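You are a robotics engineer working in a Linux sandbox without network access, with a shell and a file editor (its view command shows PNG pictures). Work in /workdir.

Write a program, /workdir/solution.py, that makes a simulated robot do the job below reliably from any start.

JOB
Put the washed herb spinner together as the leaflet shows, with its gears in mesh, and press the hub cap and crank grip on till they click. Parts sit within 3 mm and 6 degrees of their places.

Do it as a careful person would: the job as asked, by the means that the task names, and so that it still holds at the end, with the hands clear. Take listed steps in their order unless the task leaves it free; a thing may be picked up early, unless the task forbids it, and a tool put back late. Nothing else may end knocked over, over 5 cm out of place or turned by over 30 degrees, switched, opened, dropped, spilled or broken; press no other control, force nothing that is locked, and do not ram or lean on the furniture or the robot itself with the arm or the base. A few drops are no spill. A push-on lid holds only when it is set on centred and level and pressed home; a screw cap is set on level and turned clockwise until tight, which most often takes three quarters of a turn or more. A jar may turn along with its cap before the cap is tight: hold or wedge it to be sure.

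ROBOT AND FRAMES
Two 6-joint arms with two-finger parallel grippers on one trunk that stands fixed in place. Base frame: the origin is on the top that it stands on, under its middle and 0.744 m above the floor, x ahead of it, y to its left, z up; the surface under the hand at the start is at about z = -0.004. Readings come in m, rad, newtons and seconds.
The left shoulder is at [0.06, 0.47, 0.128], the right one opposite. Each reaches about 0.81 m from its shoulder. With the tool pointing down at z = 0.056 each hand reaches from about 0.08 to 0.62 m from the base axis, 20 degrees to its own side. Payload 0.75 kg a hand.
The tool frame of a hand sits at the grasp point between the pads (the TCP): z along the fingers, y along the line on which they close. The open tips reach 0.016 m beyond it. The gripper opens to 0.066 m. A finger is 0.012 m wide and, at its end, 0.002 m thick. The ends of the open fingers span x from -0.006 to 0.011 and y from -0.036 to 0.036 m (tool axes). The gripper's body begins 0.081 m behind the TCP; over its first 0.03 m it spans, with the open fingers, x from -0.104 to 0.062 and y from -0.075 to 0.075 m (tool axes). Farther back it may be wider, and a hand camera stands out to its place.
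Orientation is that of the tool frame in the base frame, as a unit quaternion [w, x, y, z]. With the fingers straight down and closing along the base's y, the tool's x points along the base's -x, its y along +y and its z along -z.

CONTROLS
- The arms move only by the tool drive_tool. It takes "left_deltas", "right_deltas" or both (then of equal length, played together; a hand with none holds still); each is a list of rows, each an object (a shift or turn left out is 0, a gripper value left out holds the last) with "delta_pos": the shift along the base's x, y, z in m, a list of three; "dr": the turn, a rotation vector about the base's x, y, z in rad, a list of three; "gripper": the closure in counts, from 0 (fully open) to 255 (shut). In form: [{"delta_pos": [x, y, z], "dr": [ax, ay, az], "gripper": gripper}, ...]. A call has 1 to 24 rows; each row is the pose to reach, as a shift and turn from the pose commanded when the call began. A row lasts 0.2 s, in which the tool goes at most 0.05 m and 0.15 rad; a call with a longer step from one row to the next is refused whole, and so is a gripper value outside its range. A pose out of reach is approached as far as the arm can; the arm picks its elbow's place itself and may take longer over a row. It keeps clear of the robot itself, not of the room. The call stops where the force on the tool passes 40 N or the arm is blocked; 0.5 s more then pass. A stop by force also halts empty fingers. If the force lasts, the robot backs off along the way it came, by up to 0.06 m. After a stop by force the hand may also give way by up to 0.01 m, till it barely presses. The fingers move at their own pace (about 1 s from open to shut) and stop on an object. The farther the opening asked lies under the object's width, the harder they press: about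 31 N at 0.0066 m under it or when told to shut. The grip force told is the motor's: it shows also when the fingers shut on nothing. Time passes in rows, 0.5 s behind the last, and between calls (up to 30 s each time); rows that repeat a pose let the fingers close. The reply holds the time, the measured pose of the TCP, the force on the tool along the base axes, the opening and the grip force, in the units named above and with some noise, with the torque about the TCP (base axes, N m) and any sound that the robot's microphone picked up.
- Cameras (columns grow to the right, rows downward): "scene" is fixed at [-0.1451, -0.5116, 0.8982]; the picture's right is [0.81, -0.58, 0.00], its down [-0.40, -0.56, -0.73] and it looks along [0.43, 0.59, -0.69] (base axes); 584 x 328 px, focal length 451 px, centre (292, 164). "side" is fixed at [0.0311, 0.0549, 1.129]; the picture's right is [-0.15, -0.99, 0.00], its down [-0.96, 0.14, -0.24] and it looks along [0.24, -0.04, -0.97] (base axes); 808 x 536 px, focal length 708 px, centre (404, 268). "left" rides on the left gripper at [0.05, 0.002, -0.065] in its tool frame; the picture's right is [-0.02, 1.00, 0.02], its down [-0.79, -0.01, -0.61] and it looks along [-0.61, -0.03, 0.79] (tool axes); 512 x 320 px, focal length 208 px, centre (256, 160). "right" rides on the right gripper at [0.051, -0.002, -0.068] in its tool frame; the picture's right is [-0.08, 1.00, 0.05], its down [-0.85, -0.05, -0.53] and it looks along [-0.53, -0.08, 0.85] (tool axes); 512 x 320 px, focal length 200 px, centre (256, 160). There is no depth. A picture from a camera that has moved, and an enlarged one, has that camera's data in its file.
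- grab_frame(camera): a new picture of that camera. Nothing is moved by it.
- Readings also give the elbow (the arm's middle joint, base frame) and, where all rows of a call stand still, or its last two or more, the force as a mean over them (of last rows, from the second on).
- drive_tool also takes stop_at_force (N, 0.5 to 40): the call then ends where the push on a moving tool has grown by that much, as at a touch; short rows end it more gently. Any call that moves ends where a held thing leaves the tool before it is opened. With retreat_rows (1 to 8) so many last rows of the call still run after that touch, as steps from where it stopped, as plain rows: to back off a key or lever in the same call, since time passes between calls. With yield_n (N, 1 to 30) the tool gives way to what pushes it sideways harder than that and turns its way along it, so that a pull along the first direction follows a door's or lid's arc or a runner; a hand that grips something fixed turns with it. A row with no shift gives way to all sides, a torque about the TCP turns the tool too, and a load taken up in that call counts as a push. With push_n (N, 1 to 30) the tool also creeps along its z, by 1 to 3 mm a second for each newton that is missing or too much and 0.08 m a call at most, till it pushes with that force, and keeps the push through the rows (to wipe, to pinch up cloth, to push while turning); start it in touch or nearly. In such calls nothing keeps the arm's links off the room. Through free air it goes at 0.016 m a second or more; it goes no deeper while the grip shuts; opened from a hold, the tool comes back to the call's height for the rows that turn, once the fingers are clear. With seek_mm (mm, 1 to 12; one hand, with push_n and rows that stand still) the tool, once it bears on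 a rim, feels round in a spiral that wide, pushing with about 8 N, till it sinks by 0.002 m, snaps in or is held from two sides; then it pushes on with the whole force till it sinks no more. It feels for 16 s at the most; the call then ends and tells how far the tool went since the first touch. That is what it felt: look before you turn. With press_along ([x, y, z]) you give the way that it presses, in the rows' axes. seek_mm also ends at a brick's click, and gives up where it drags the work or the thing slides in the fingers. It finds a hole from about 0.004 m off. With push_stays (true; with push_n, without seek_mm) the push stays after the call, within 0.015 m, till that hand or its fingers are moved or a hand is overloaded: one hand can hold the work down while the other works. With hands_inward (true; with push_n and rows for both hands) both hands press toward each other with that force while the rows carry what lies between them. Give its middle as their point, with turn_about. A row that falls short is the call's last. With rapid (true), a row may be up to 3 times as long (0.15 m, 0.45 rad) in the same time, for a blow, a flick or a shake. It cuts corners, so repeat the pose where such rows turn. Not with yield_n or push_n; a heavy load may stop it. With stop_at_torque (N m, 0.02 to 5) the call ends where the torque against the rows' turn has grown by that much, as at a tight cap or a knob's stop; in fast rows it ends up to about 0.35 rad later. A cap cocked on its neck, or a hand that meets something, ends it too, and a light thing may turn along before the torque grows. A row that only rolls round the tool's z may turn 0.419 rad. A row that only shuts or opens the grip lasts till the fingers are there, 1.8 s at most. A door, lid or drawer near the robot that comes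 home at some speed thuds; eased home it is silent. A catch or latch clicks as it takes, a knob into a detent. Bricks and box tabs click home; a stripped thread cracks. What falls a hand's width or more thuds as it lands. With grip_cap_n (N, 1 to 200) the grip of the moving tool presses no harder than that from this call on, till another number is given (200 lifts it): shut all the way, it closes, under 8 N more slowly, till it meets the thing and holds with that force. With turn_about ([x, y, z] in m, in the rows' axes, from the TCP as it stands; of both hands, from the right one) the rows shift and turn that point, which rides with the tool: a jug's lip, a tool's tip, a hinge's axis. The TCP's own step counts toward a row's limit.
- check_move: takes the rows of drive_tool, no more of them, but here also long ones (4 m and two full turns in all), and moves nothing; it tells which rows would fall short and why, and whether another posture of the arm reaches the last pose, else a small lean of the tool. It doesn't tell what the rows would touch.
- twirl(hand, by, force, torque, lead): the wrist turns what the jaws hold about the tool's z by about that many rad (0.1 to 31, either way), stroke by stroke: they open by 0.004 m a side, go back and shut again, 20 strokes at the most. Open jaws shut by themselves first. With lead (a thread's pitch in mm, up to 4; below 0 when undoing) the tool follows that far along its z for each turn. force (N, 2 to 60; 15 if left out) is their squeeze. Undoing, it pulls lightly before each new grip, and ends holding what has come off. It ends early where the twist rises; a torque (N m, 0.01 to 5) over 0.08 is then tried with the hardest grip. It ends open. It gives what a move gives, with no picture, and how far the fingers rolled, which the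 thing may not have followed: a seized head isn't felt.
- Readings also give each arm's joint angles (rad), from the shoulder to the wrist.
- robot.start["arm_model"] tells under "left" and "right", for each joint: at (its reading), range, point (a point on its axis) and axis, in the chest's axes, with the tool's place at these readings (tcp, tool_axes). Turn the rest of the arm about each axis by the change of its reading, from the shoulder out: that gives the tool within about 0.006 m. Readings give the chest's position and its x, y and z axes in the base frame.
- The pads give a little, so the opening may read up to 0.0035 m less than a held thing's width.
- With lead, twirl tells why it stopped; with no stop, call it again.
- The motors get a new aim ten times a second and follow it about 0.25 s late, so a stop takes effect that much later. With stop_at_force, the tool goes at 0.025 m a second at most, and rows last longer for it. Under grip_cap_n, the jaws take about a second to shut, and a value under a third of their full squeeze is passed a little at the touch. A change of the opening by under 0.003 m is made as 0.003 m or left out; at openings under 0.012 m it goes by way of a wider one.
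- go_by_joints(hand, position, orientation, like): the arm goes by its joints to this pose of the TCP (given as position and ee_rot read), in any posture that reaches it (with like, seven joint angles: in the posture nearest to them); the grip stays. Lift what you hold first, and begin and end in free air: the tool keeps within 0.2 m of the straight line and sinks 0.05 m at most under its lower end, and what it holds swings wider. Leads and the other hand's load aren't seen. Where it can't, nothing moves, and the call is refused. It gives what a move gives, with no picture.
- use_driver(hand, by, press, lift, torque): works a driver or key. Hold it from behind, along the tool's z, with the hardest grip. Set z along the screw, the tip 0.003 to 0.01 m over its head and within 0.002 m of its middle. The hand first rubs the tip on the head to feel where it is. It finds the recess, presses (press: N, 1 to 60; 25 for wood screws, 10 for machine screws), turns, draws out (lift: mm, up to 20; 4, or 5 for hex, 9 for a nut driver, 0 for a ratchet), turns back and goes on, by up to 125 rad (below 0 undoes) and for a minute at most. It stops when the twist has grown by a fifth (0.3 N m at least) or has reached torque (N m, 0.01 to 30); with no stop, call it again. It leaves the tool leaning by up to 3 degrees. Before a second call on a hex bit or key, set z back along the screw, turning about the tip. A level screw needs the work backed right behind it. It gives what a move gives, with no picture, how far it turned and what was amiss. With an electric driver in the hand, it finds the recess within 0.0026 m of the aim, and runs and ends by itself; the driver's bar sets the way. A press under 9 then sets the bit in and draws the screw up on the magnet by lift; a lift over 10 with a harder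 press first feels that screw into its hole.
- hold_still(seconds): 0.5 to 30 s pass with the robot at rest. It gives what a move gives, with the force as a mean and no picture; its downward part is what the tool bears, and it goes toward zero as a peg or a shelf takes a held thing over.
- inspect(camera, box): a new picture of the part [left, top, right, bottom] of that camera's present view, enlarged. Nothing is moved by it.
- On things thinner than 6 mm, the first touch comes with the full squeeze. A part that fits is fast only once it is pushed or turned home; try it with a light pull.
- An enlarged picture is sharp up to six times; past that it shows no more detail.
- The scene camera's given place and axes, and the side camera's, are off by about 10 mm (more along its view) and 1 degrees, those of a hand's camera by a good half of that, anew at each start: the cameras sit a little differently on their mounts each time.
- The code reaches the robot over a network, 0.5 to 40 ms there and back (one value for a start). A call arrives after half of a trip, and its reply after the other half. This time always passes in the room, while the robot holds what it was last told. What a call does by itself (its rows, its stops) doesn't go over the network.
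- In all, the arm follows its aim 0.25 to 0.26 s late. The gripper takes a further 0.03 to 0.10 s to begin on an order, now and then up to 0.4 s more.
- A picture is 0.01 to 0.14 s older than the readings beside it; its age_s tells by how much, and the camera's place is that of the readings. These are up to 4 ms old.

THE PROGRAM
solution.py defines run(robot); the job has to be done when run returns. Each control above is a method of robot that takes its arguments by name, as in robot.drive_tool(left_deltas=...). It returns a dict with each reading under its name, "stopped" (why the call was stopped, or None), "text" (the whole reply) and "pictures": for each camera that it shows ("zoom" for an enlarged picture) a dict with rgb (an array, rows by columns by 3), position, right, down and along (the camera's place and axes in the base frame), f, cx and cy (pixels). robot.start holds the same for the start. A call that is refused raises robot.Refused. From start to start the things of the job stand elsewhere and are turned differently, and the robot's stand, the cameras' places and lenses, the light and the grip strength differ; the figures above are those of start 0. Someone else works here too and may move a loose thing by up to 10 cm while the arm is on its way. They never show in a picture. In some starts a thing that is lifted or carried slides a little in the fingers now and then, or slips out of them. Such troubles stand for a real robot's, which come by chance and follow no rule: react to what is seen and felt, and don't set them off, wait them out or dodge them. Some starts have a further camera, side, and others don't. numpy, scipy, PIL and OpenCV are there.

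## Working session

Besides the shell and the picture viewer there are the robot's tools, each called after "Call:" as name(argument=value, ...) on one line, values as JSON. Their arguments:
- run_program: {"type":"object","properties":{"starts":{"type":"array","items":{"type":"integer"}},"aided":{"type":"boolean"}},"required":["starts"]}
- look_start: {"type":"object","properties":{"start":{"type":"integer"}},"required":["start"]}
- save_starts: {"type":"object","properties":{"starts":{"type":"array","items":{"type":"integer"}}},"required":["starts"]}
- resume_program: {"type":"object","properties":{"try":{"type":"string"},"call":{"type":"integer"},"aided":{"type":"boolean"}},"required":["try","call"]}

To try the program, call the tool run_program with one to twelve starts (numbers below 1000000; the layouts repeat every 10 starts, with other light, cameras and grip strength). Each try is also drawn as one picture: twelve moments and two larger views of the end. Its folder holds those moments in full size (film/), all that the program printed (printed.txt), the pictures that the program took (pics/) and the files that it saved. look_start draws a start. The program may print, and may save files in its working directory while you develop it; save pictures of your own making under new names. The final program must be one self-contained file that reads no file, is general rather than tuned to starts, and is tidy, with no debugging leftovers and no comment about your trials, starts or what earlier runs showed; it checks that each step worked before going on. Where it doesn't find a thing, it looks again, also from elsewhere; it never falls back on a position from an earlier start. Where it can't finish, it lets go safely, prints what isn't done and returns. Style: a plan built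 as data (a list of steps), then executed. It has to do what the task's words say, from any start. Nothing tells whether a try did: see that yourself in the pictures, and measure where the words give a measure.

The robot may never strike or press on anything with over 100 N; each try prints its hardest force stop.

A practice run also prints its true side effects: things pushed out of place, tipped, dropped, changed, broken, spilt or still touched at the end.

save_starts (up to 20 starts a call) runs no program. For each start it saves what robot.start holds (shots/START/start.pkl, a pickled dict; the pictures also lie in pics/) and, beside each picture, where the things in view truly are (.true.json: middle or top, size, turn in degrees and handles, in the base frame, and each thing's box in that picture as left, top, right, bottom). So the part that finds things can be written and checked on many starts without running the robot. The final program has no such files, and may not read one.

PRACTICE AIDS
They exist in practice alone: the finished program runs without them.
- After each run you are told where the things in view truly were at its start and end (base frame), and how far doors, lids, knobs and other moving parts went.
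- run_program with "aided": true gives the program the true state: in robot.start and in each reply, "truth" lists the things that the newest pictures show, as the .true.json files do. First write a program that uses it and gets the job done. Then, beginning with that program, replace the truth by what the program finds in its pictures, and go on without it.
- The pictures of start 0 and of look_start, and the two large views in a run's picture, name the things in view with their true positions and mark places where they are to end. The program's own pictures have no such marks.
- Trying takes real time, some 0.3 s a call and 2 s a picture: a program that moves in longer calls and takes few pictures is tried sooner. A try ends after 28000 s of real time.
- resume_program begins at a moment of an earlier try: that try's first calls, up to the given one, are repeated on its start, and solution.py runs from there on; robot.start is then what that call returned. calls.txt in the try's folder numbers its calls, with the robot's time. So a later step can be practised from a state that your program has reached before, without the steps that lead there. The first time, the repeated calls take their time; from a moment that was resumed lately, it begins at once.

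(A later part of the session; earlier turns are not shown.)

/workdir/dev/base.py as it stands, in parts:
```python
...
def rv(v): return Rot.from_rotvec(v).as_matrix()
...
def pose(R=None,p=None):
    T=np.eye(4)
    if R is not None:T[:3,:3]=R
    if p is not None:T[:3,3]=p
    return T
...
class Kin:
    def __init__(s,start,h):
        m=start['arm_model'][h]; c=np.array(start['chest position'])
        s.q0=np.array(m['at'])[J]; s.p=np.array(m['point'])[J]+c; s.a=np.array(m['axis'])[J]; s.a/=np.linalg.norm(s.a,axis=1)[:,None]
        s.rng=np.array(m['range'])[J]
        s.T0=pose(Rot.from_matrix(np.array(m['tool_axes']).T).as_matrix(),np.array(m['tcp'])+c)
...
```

View /workdir/tmp/a.png

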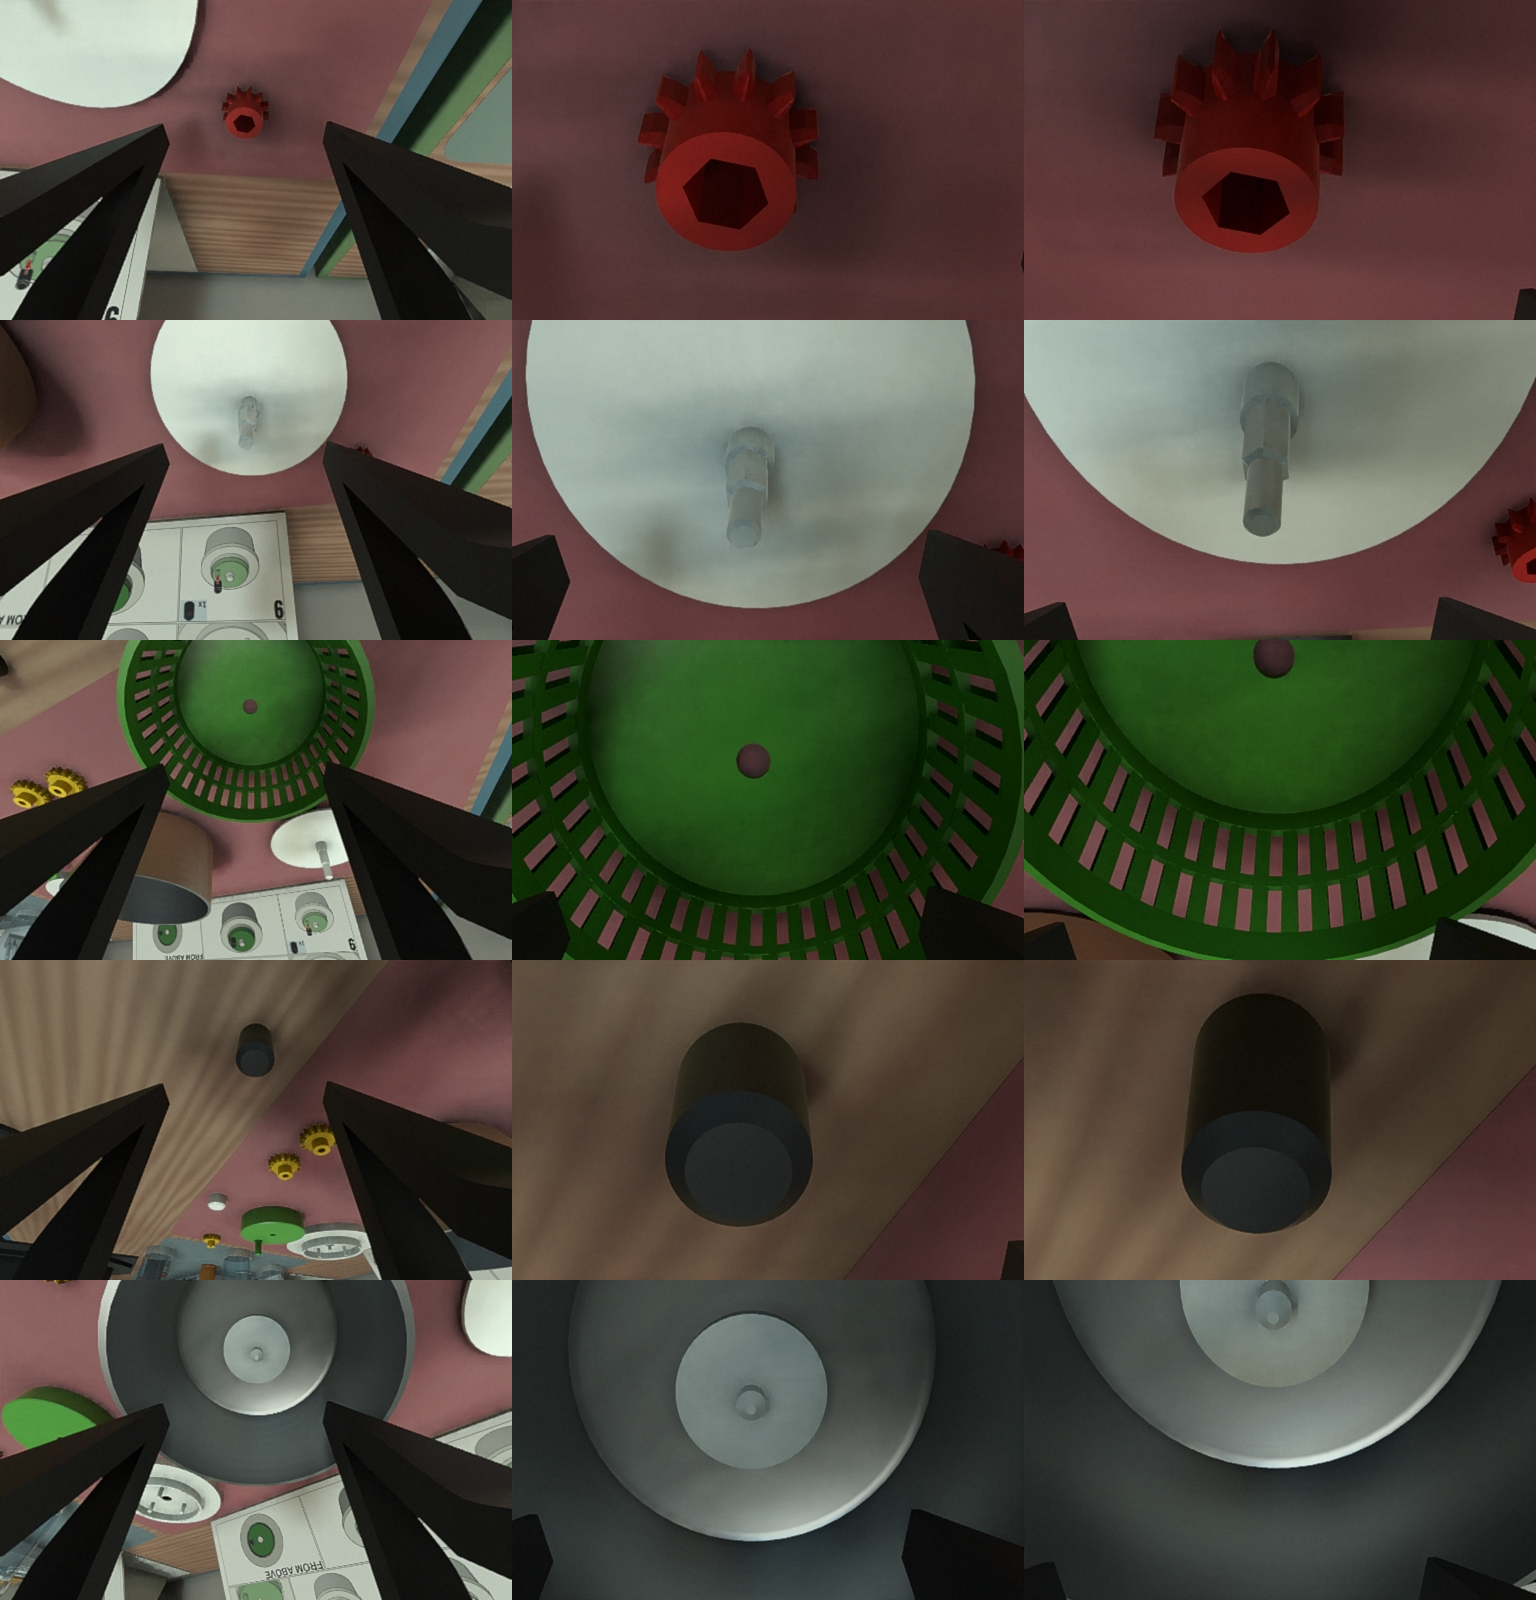

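View /workdir/tmp/b.png

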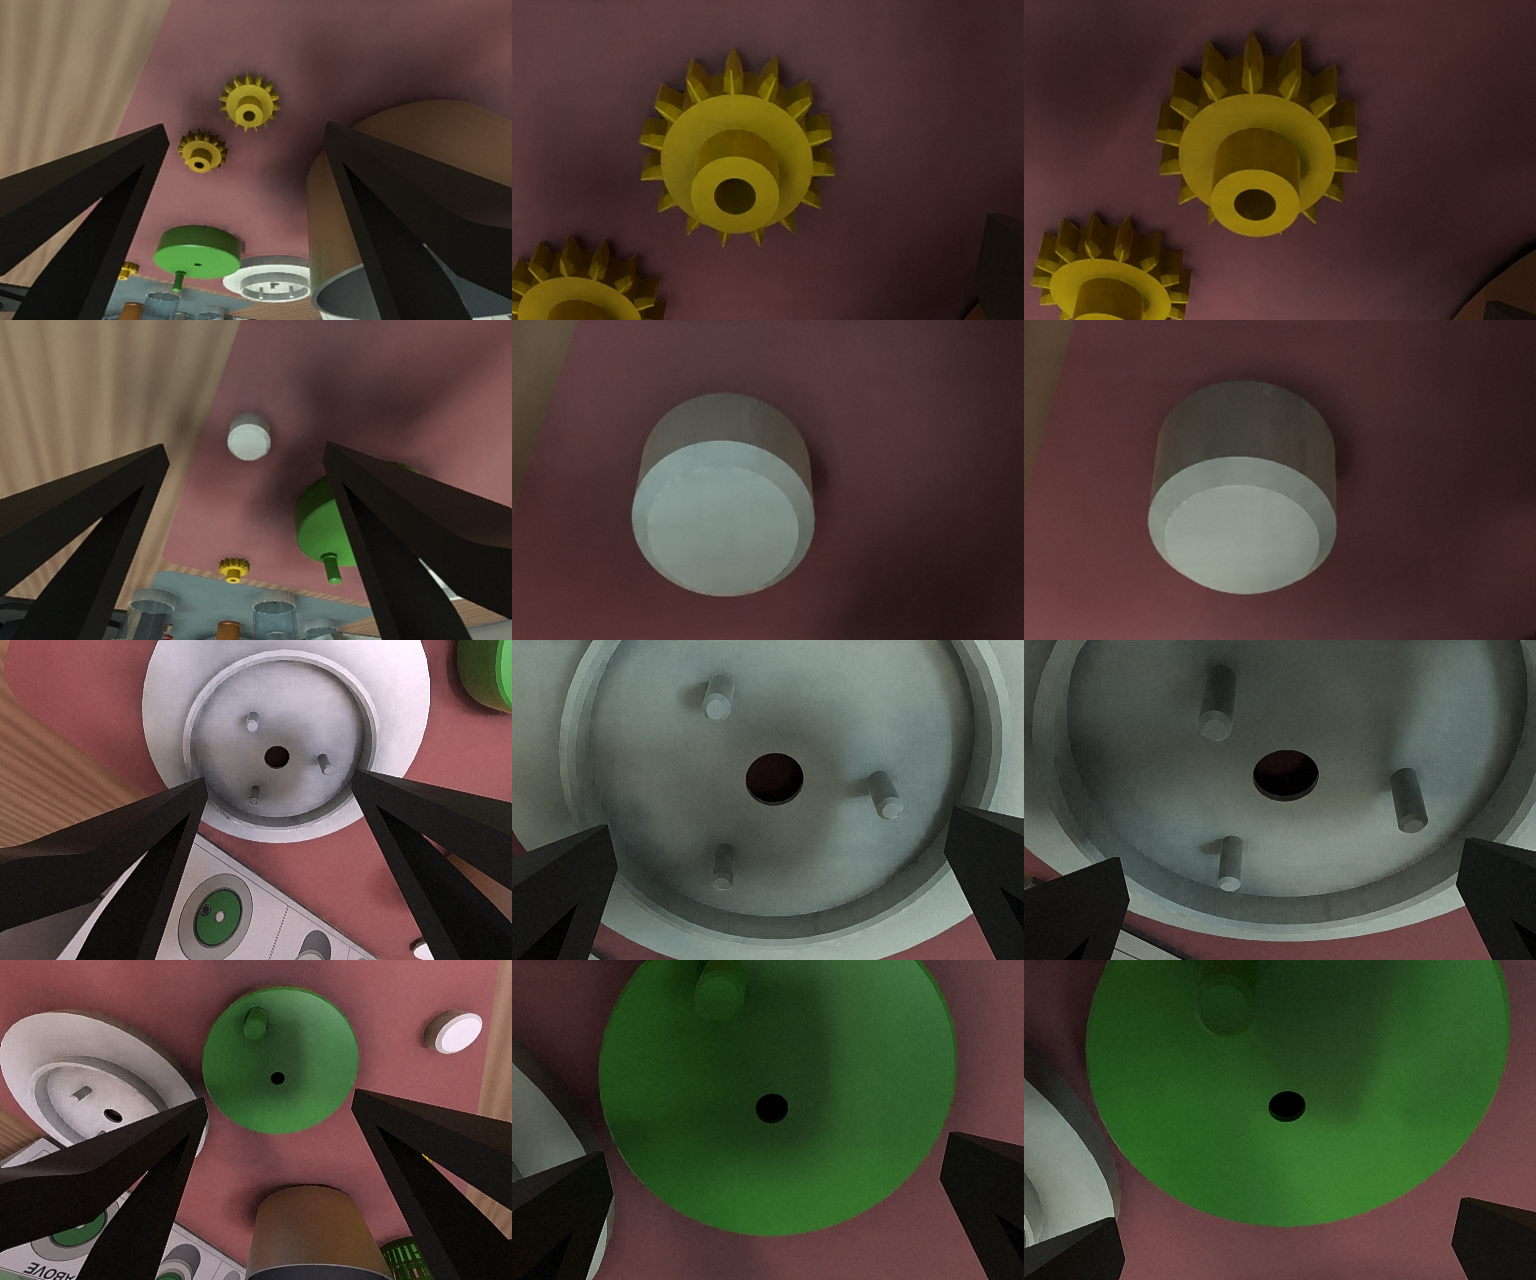

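```bash
cd /workdir; cat > tmp/rz.py <<'E'
import sys,glob,cv2,json; sys.path.insert(0,'dev')
from base import *
from scipy.optimize import least_squares
def load(i):
    p=json.load(open(f'runs/002_start1/pics/{i:03d}_zoom.json'));p={k:np.array(v) for k,v in p.items()};p['rgb']=cv2.imread(f'runs/002_start1/pics/{i:03d}_zoom.png')[...,::-1];return p
def cam(p): return pose(Rot.from_matrix(np.array([p['right'],p['down'],p['along']]).T).as_matrix(),p['position'])
names=['bowl','basket','plate','lid','pinion','idler','i2','i3','wheel','cap','grip']
top=dict(bowl=(0.424,0.183,0.076),basket=(0.486,0.329,0.0565),plate=(0.259,0.361,0.050),lid=(0.442,-0.026,0.022),pinion=(0.239,0.217,0.0135),idler=(0.301,0.171,0.0135),cap=(0.2,0.08,0.0098),grip=(0.421,0.446,0.023),wheel=(0.292,0.002,0))
px={'side':dict(plate=(416,208),pinion=(445,183),idler=(446,189),cap=(453,203),bowl=(424,203),basket=(423,198),lid=(421,245)),
'scene':dict(bowl=(270,99),basket=(267,107),plate=(268,103),lid=(270,140),pinion=(225,53),idler=(222,66),cap=(211,41),grip=(230,43))}
pics={c:{n:load(o+i) for i,n in enumerate(names)} for c,o in (('side',5),('scene',16))}
def pr(C,p,P): x=(P-C[:3,3])@C[:3,:3]; return x[...,:2]/x[...,2:]*p['f']+[p['cx'],p['cy']]
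CC={}
for c in px:
    C0=cam(pics[c]['bowl'])
    mk=lambda x:pose(rv(x[:3])@C0[:3,:3],C0[:3,3]+x[3:])
    r=least_squares(lambda x:np.r_[np.concatenate([(pr(mk(x),pics[c][n],np.array(top[n]))-px[c][n])/pics[c][n]['f']*1400/0.3 for n in px[c]]),x[:3]/0.012,x[3:]/0.012],np.zeros(6))
    print(r.x,np.abs(r.fun).max());CC[c]=mk(r.x)
pickle.dump((CC,pics,top),open('tmp/cal1.pkl','wb'))
import matplotlib; matplotlib.use('Agg'); import matplotlib.pyplot as plt
fig,ax=plt.subplots(3,3,figsize=(20,17));ax=ax.ravel()
for a,(n,R,H) in zip(ax,[('bowl',80,85),('basket',68,66),('plate',66,58),('lid',80,30),('pinion',15,20),('idler',18,20),('wheel',50,30),('cap',12,16),('grip',12,30)]):
    r=np.linspace(0.5,R,260)/1e3;z=np.linspace(-2,H,260)/1e3;th=np.linspace(0,2*np.pi,90,endpoint=False);M=np.zeros((260,260,3))
    for k,c in enumerate(px):
        p=pics[c][n];I=cv2.GaussianBlur(np.log(p['rgb'].astype(np.float32)+20),(0,0),0.7);g=np.sqrt((cv2.Sobel(I,-1,1,0)**2+cv2.Sobel(I,-1,0,1)**2).sum(2));g=g/(g+0.4)
        off=np.array(px[c][n])-pr(CC[c],p,np.array(top[n])) if n in px[c] and R<30 else 0
        for t in th:
            P=np.stack(np.broadcast_arrays(top[n][0]+r[None]*np.cos(t),top[n][1]+r[None]*np.sin(t),z[:,None]-0.0041),-1)
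            uv=(pr(CC[c],p,P)+off).astype(np.float32);M[...,k]+=cv2.remap(g,uv[...,0],uv[...,1],1)
        M[...,k]=(M[...,k]/M[...,k].max())**2
    a.imshow(M,origin='lower',extent=[0.5,R,-2,H],aspect='auto');a.set_title(n);a.minorticks_on()
plt.tight_layout();plt.savefig('tmp/a.png',dpi=80)
E
python3 tmp/rz.py
```

```text
[-0.00749422 -0.0005909   0.00356388 -0.00838754  0.00774751  0.00133835] 1.9847728165758753
[-0.01604369 -0.01139754  0.00056261 -0.01162074 -0.01386335  0.00885112] 4.669767261483123Traceback (most recent call last):
  File "/workdir/tmp/rz.py", line 20, in <module>
    import matplotlib; matplotlib.use('Agg'); import matplotlib.pyplot as plt
    ^^^^^^^^^^^^^^^^^
ModuleNotFoundError: No module named 'matplotlib'
```

```bash
cd /workdir; python3 - <<'E'
s=open('tmp/rz.py').read()
s=s.replace("import matplotlib; matplotlib.use('Agg'); import matplotlib.pyplot as plt\nfig,ax=plt.subplots(3,3,figsize=(20,17));ax=ax.ravel()","ax=range(9);out=[]")
s=s[:s.index("    a.imshow")]+'''    M=cv2.resize((M[::-1]*255).astype(np.uint8),(520,520))[...,::-1].copy();st=10 if R>30 else 2
    for x in range(st,R,st): u=int((x-0.5)/(R-0.5)*519);cv2.line(M,(u,512),(u,519),(255,255,255));cv2.putText(M,str(x),(u-8,508),0,0.4,(255,255,255))
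    for y in range(0,H,st): v=int(519-(y+2)/(H+2)*519);cv2.line(M,(0,v),(7,v),(255,255,255));cv2.putText(M,str(y),(9,v+4),0,0.4,(255,255,255))
    cv2.putText(M,n,(200,14),0,0.5,(255,255,255));out.append(M)
cv2.imwrite('tmp/a.png',np.vstack([np.hstack(out[i:i+3]) for i in (0,3,6)]))
'''
open('tmp/rz.py','w').write(s)
E
python3 tmp/rz.py; pip list 2>/dev/null
```

```text
[-0.00749422 -0.0005909   0.00356388 -0.00838754  0.00774751  0.00133835] 1.9847728165758753
[-0.01604369 -0.01139754  0.00056261 -0.01162074 -0.01386335  0.00885112] 4.669767261483123
```

View /workdir/tmp/a.png

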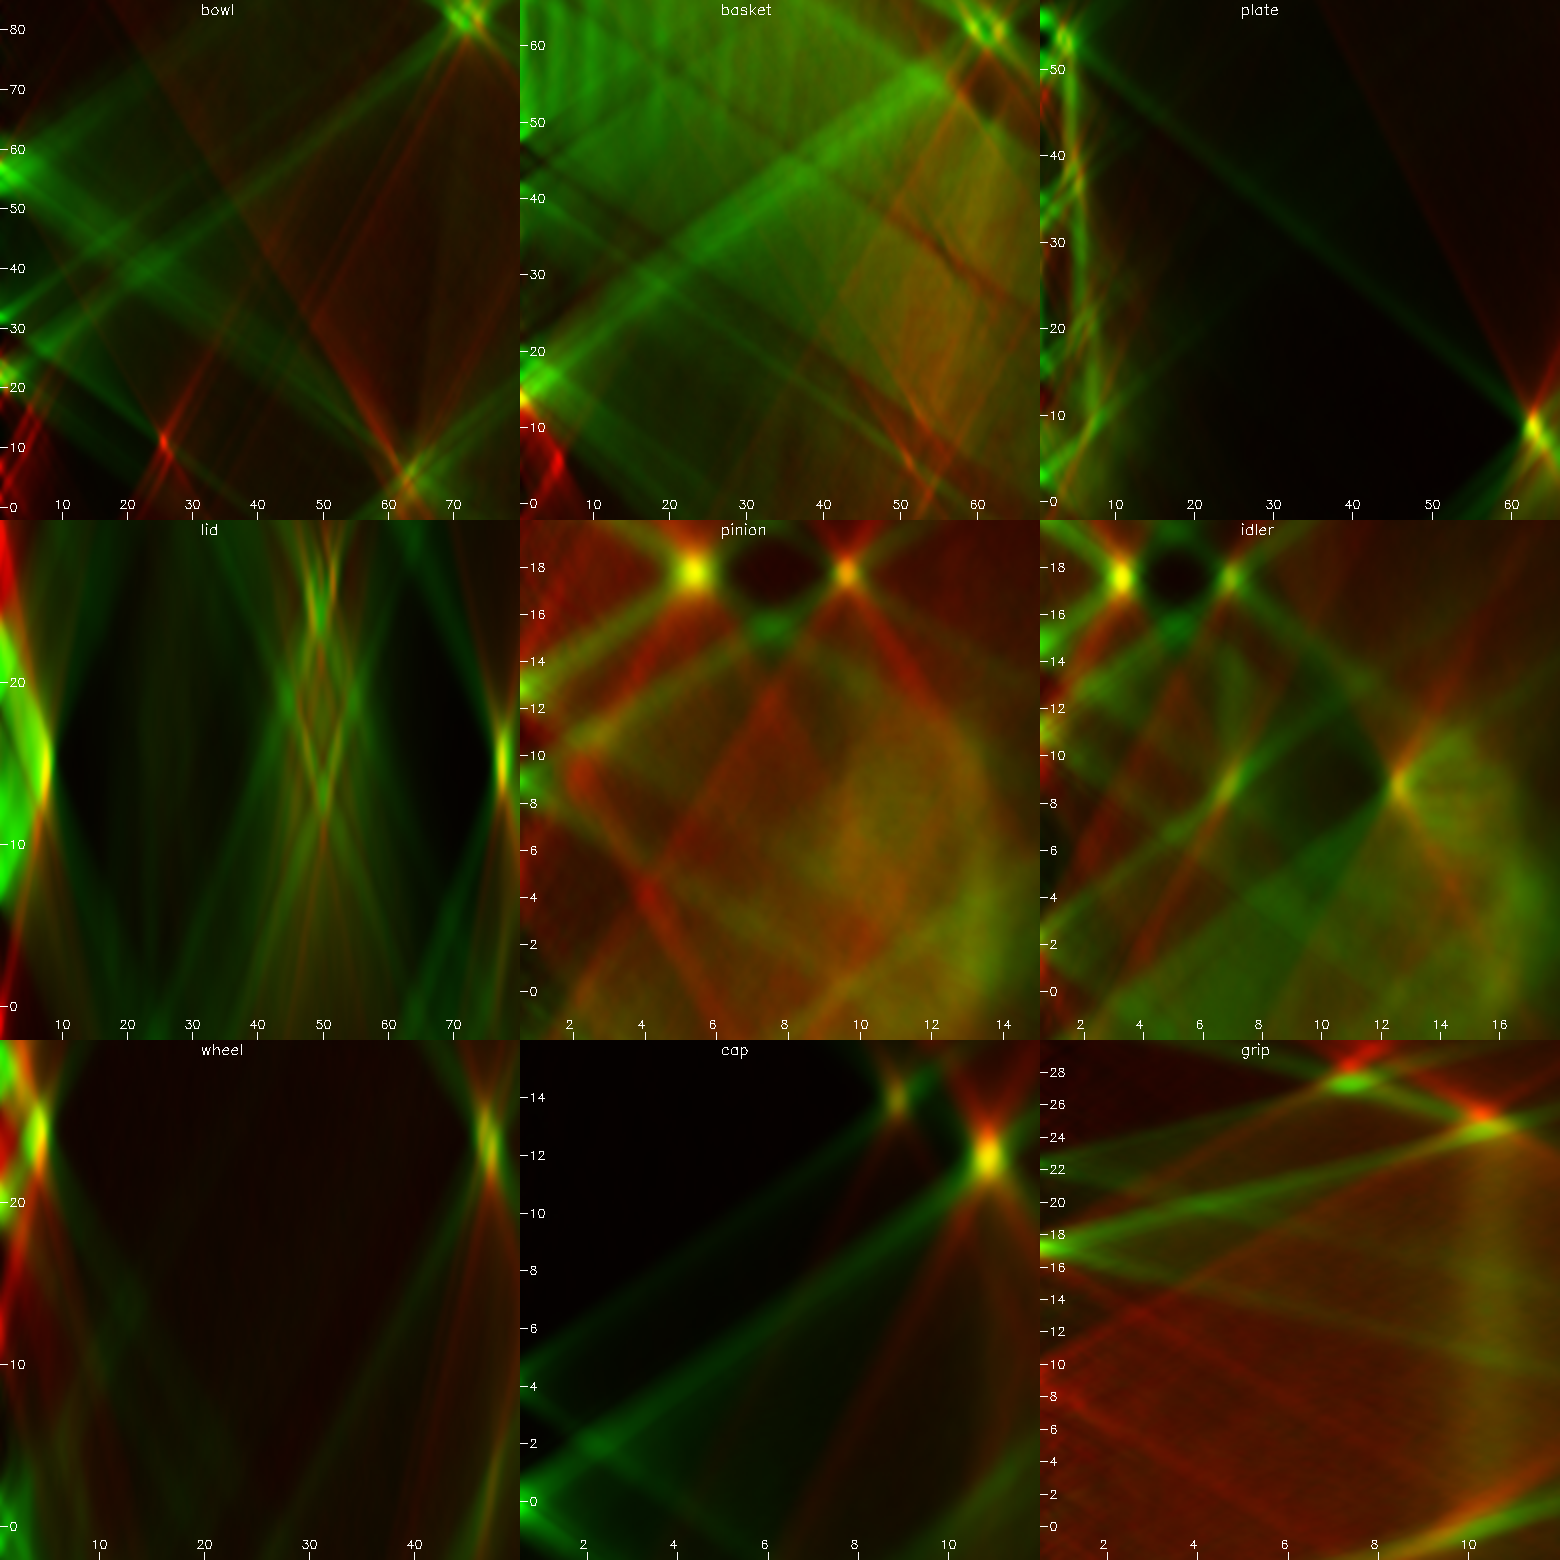

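```bash
cd /workdir; mkdir -p src; cat > src/10_head.py <<'E'
"""Puts the herb spinner together: basket, drive plate, lid, pinion, idlers, crank wheel, hub cap, crank grip.

Each part is found by its colour and then measured by fitting its known outline to the hand camera's
pictures. The held part and its seat are measured in the same view, so the arm's own errors cancel.
"""
from dataclasses import dataclass, field

import cv2
import numpy as np
from scipy import ndimage
from scipy.spatial.transform import Rotation

MM = 1e-3
DEG = np.pi / 180
UP = np.array([0.0, 0.0, 1.0])
norm, inv = np.linalg.norm, np.linalg.inv


# ---------------------------------------------------------------- geometry

def rot(vector):
    return Rotation.from_rotvec(np.array(vector, float)).as_matrix()


def rot_z(angle):
    return rot(UP * angle)


def rotvec(matrix):
    return Rotation.from_matrix(matrix).as_rotvec()


def pose(rotation=None, position=None):
    result = np.eye(4)
    if rotation is not None:
        result[:3, :3] = rotation
    if position is not None:
        result[:3, 3] = position
    return result


def apply(frame, points):
    return np.asarray(points) @ frame[:3, :3].T + frame[:3, 3]


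def shifted(frame, shift):
    return pose(frame[:3, :3], frame[:3, 3] + shift)


def nudged(frame, change):
    """The frame, shifted by change[:3] and turned about its own origin by change[3:]."""
    return pose(rot(change[3:6]) @ frame[:3, :3], frame[:3, 3] + change[:3])


def difference(goal, frame):
    return np.r_[goal[:3, 3] - frame[:3, 3], rotvec(goal[:3, :3] @ frame[:3, :3].T)]


def unit(vector):
    return vector / (norm(vector, axis=-1, keepdims=True) + 1e-12)


def swing(a, b):
    """The least turn that takes direction a to direction b, as a rotation vector."""
    axis = np.cross(a, b)
    return unit(axis) * np.arctan2(norm(axis), np.dot(a, b))


def wrap(angle, period=2 * np.pi):
    return (angle + period / 2) % period - period / 2


def bearing(vector):
    return np.arctan2(vector[1], vector[0])


def polar(radius, angle, height=0.0):
    return np.stack(np.broadcast_arrays(radius * np.cos(angle), radius * np.sin(angle), height), -1)


E
cat > src/20_shape.py <<'E'
# ---------------------------------------------------------------- shapes of the parts

class Shape:
    """A part's sharp edges and opaque faces, in mm about its own axis, from its foot up."""

    def __init__(self):
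        self.points, self.tangents, self.tags = np.zeros((0, 3)), np.zeros((0, 3)), []
        self.faces, self.flanks = [], []

    def _add(self, points, tangents, tag):
        self.points = np.vstack([self.points, points])
        self.tangents = np.vstack([self.tangents, np.broadcast_to(tangents, points.shape)])
        self.tags += [tag] * len(points)

    def lathe(self, tag, profile, rims=(), flanks=(), at=(0.0, 0.0)):
        """Adds a turned body: its (radius, height) profile, and which corners and stretches show as edges."""
        for i in rims:
            radius, height = profile[i]
            count = 24 if radius < 5.8 else 56 if radius < 20 else 140
            angles = (np.arange(count) + 0.5) * 2 * np.pi / count
            self._add(polar(radius, angles, height) + [*at[:2], 0], polar(1, angles + np.pi / 2), tag)
        faces = [(*at[:2], *a, *b) for a, b in zip(profile, profile[1:])]
        self.faces += faces
        self.flanks += [(faces[i], tag) for i in flanks]
        return self

    def line(self, tag, a, b, count):
        a, b = np.array(a, float), np.array(b, float)
        self._add(a + np.outer((np.arange(count) + 1) / (count + 1), b - a), unit(b - a), tag)
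        return self

    def outline(self, eye):
        """Points, directions and tags of all edges, with the flanks' outlines as seen from eye."""
        points, tangents, tags = [self.points], [self.tangents], list(self.tags)
        shares = np.linspace(0.1, 0.9, 9)
        for (x, y, r0, z0, r1, z1), tag in self.flanks:
            toward = eye[:2] - (x, y)
            cosine = (r0 + (r1 - r0) * (eye[2] - z0) / (z1 - z0)) / (norm(toward) + 1e-9)
            if abs(cosine) < 0.95:
                for angle in bearing(toward) + np.array([-1, 1]) * np.arccos(cosine):
                    a, b = polar(r0, angle, z0), polar(r1, angle, z1)
                    points.append(a + np.outer(shares, b - a) + (x, y, 0))
                    tangents.append(np.tile(unit(b - a), (len(shares), 1)))
                    tags += [tag] * len(shares)
        return np.vstack(points), np.vstack(tangents), np.array(tags)

    def hides(self, points, eye):
        """Which of the points a face of this shape hides from eye."""
        x, y, r0, z0, r1, z1 = np.array(self.faces, float).T
        ray = unit(eye - points)
        dx, dy, dz = ray.T[:, :, None]
        px, py, pz = points[:, :1] - x, points[:, 1:2] - y, points[:, 2:] - z0
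        flat = z0 == z1
        rise = np.where(flat, 1.0, z1 - z0)
        slope = (r1 - r0) / rise
        with np.errstate(all="ignore"):
            t = -pz / dz
            radius = np.hypot(px + t * dx, py + t * dy)
            hit = flat & (t > 0.6) & ((radius - r0) * (radius - r1) < 0)
            level = r0 + slope * pz
            a = dx * dx + dy * dy - (slope * dz) ** 2
            b = px * dx + py * dy - level * slope * dz
            root = np.sqrt(b * b - a * (px * px + py * py - level * level))
            for t in ((-b - root) / a, (-b + root) / a):
                hit |= ~flat & (t > 0.6) & (np.abs((pz + t * dz) / rise - 0.5) < 0.5)
        return hit.any(1)


E
cat > dev/calib.py <<'E'
import sys,pickle,json,glob
for f in ['10_head','20_shape']: exec(open(f'/workdir/src/{f}.py').read())
np.set_printoptions(precision=2,suppress=True,linewidth=200)
class NS(dict): __getattr__=dict.__getitem__
def teeth(S,n,root,tip,wr,wt,z0,z1,ph=0):
    for k in range(n):
        R=rot_z(ph*DEG+k*2*np.pi/n)
        for sg in (-1,1):
            S.line('teeth',R@[root,sg*wr,z1],R@[tip,sg*wt,z1],2)
def hexa(S,r,z,n=4,z0=None):
    for k in range(6):
        S.line('hex',polar(r,k*60*DEG,z),polar(r,(k+1)*60*DEG,z),n)
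        if z0 is not None:S.line('hex',polar(r,k*60*DEG,z),polar(r,k*60*DEG,z0),8)
def bowl(p): return Shape().lathe('a',[(p.rb,p.zb),(p.R,p.H),(p.Ri,p.H),(p.rf,p.zf),(0,p.zf)],[1,2],[0]).lathe('b',[(p.rd,4),(p.rd,p.zd),(p.rp,p.zd),(p.rp,p.zp),(p.rt,p.zt),(0,p.zt)],[1,2,3,4],[2,3])
def basket(p): return Shape().lathe('a',[(p.rb,0),(p.R,p.H),(p.Ri,p.H),(p.rf,p.zf),(p.rh,p.zf),(p.rh,0)],[0,1,2,3,4],[0])
def plate(p):
    S=Shape().lathe('a',[(p.R,p.z0),(p.R,p.z1),(p.r1,p.z1),(p.r1,p.z2),(4.9,p.z2),(4.9,p.z3),(p.r3,p.z3),(p.r3,p.z4),(p.r4,p.H),(0,p.H)],[0,1,2,3,6,7,8],[2,6]);hexa(S,p.rx,p.z3,3,p.z2);return S
def lid(p):
    S=Shape().lathe('a',[(p.R,p.z0),(p.R,p.z1),(p.Ro,p.z1),(p.Ro,p.H),(p.Rc,p.H),(p.Ri,p.zc),(p.Ri,p.z1),(p.rh,p.z1),(p.rh,p.zh)],range(9))
    for k in range(3): S.lathe('p',[(p.rp,p.z1),(p.rp,p.zp),(p.rt,p.zt),(0,p.zt)],[0,1,2],[0],polar(p.d,k*120*DEG))
    return S
def pinion(p):
    S=Shape().lathe('a',[(p.R,0),(p.R,p.H),(6.3,p.H),(6.3,0)],[1]).lathe('a',[(p.R,9),(p.R,p.H)],[],[0]);hexa(S,p.rx,p.H,6);return S
def idler(p): return Shape().lathe('a',[(p.R,0),(p.R,p.z1),(p.r1,p.z1),(p.r1,p.H),(p.rh,p.H),(p.rh,0)],[1,2,3,4],[2])
def wheel(p): return Shape().lathe('a',[(p.R,0),(p.R,p.z1),(p.Rc,p.z2),(p.rh,p.z2),(p.rh,20)],[0,1,2,3],[0]).lathe('p',[(p.rc,p.z2),(p.rc,p.zc),(p.rp,p.zc),(p.rp,p.zp),(p.rt,p.H),(0,p.H)],[0,1,2,3,4],[2],(p.d,0))
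def cap(p): return Shape().lathe('a',[(p.R,0),(p.R,p.z1),(p.rt,p.H),(0,p.H)],[0,1,2],[0])
def grip(p): return Shape().lathe('a',[(p.rb,0),(p.R,p.z1),(p.rt,p.H),(0,p.H)],[0,1,2],[0])
P0=dict(bowl=NS(rb=65,zb=2,R=75,H=82,Ri=72,rf=62,zf=4,rd=26,zd=9,rp=5,zp=14,rt=1.5,zt=19),
basket=NS(rb=55,R=64,H=62,Ri=61,rf=52,zf=4,rh=5.4),
plate=NS(R=63.8,z0=6,z1=9,r1=6.8,z2=20.5,z3=38,r3=4,z4=54,r4=3,H=55,rx=5.77),
lid=NS(R=78.7,z0=4,z1=15,Ro=52.5,H=27,Rc=51,Ri=49.5,zc=25.5,rh=7.5,zh=12,rp=3,zp=26,rt=2.2,zt=27,d=27),
pinion=NS(R=9.75,H=18,rx=6.1),idler=NS(R=12.7,z1=9,r1=7,H=18,rh=3.35),
wheel=NS(R=48.3,z1=23,Rc=47.3,z2=24,rh=4.4,rc=6.5,zc=26,rp=5,zp=43,rt=4,H=44,d=35),
cap=NS(R=11,z1=12,rt=9,H=14),grip=NS(rb=10.5,R=10.5,z1=25,rt=7.5,H=28))
KIND={'spinner bowl':'bowl','spinner basket':'basket','drive plate':'plate','spinner lid':'lid','pinion gear':'pinion','idler gear':'idler','crank wheel':'wheel','hub cap':'cap','crank grip':'grip'}
def camof(p): return pose(Rotation.from_matrix(np.array([p['right'],p['down'],p['along']]).T).as_matrix(),p['position'])
def prj(p,X): return X[...,:2]/X[...,2:]*p['f']+[p['cx'],p['cy']]
def overlay(p,S,T,s,up=1):
    eye=inv(T)[:3,3]/s/MM;P,_,_=S.outline(eye);P=P[~S.hides(P,eye)]
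    I=cv2.resize(p['rgb'][...,::-1],None,fx=up,fy=up,interpolation=cv2.INTER_CUBIC);I=(255*(I/max(I.max(),1))**0.7).astype(np.uint8)
    for u,v in prj(p,apply(T,P*s*MM))*up: cv2.circle(I,(int(u),int(v)),1,(255,0,255),-1)
    return I
E
cat > tmp/c.py <<'E'
exec(open('dev/calib.py').read())
CC,pics,top=pickle.load(open('tmp/cal1.pkl','rb'))
yaw=dict(bowl=-88,basket=-93,plate=-89,lid=-67,pinion=-39,idler=-76,wheel=-125,cap=0,grip=0)
out=[]
for n in P0:
    T=inv(CC['side'])@pose(rot_z(yaw[n]*DEG),[*top[n][:2],-0.0041])
    out.append(overlay(pics['side'][n],globals()[n](P0[n]),T,0.983)[:480,180:680])
cv2.imwrite('tmp/a.png',np.vstack([np.hstack(out[i:i+3]) for i in (0,3,6)]))
E
python3 tmp/c.py
```

```text
(no output)
```

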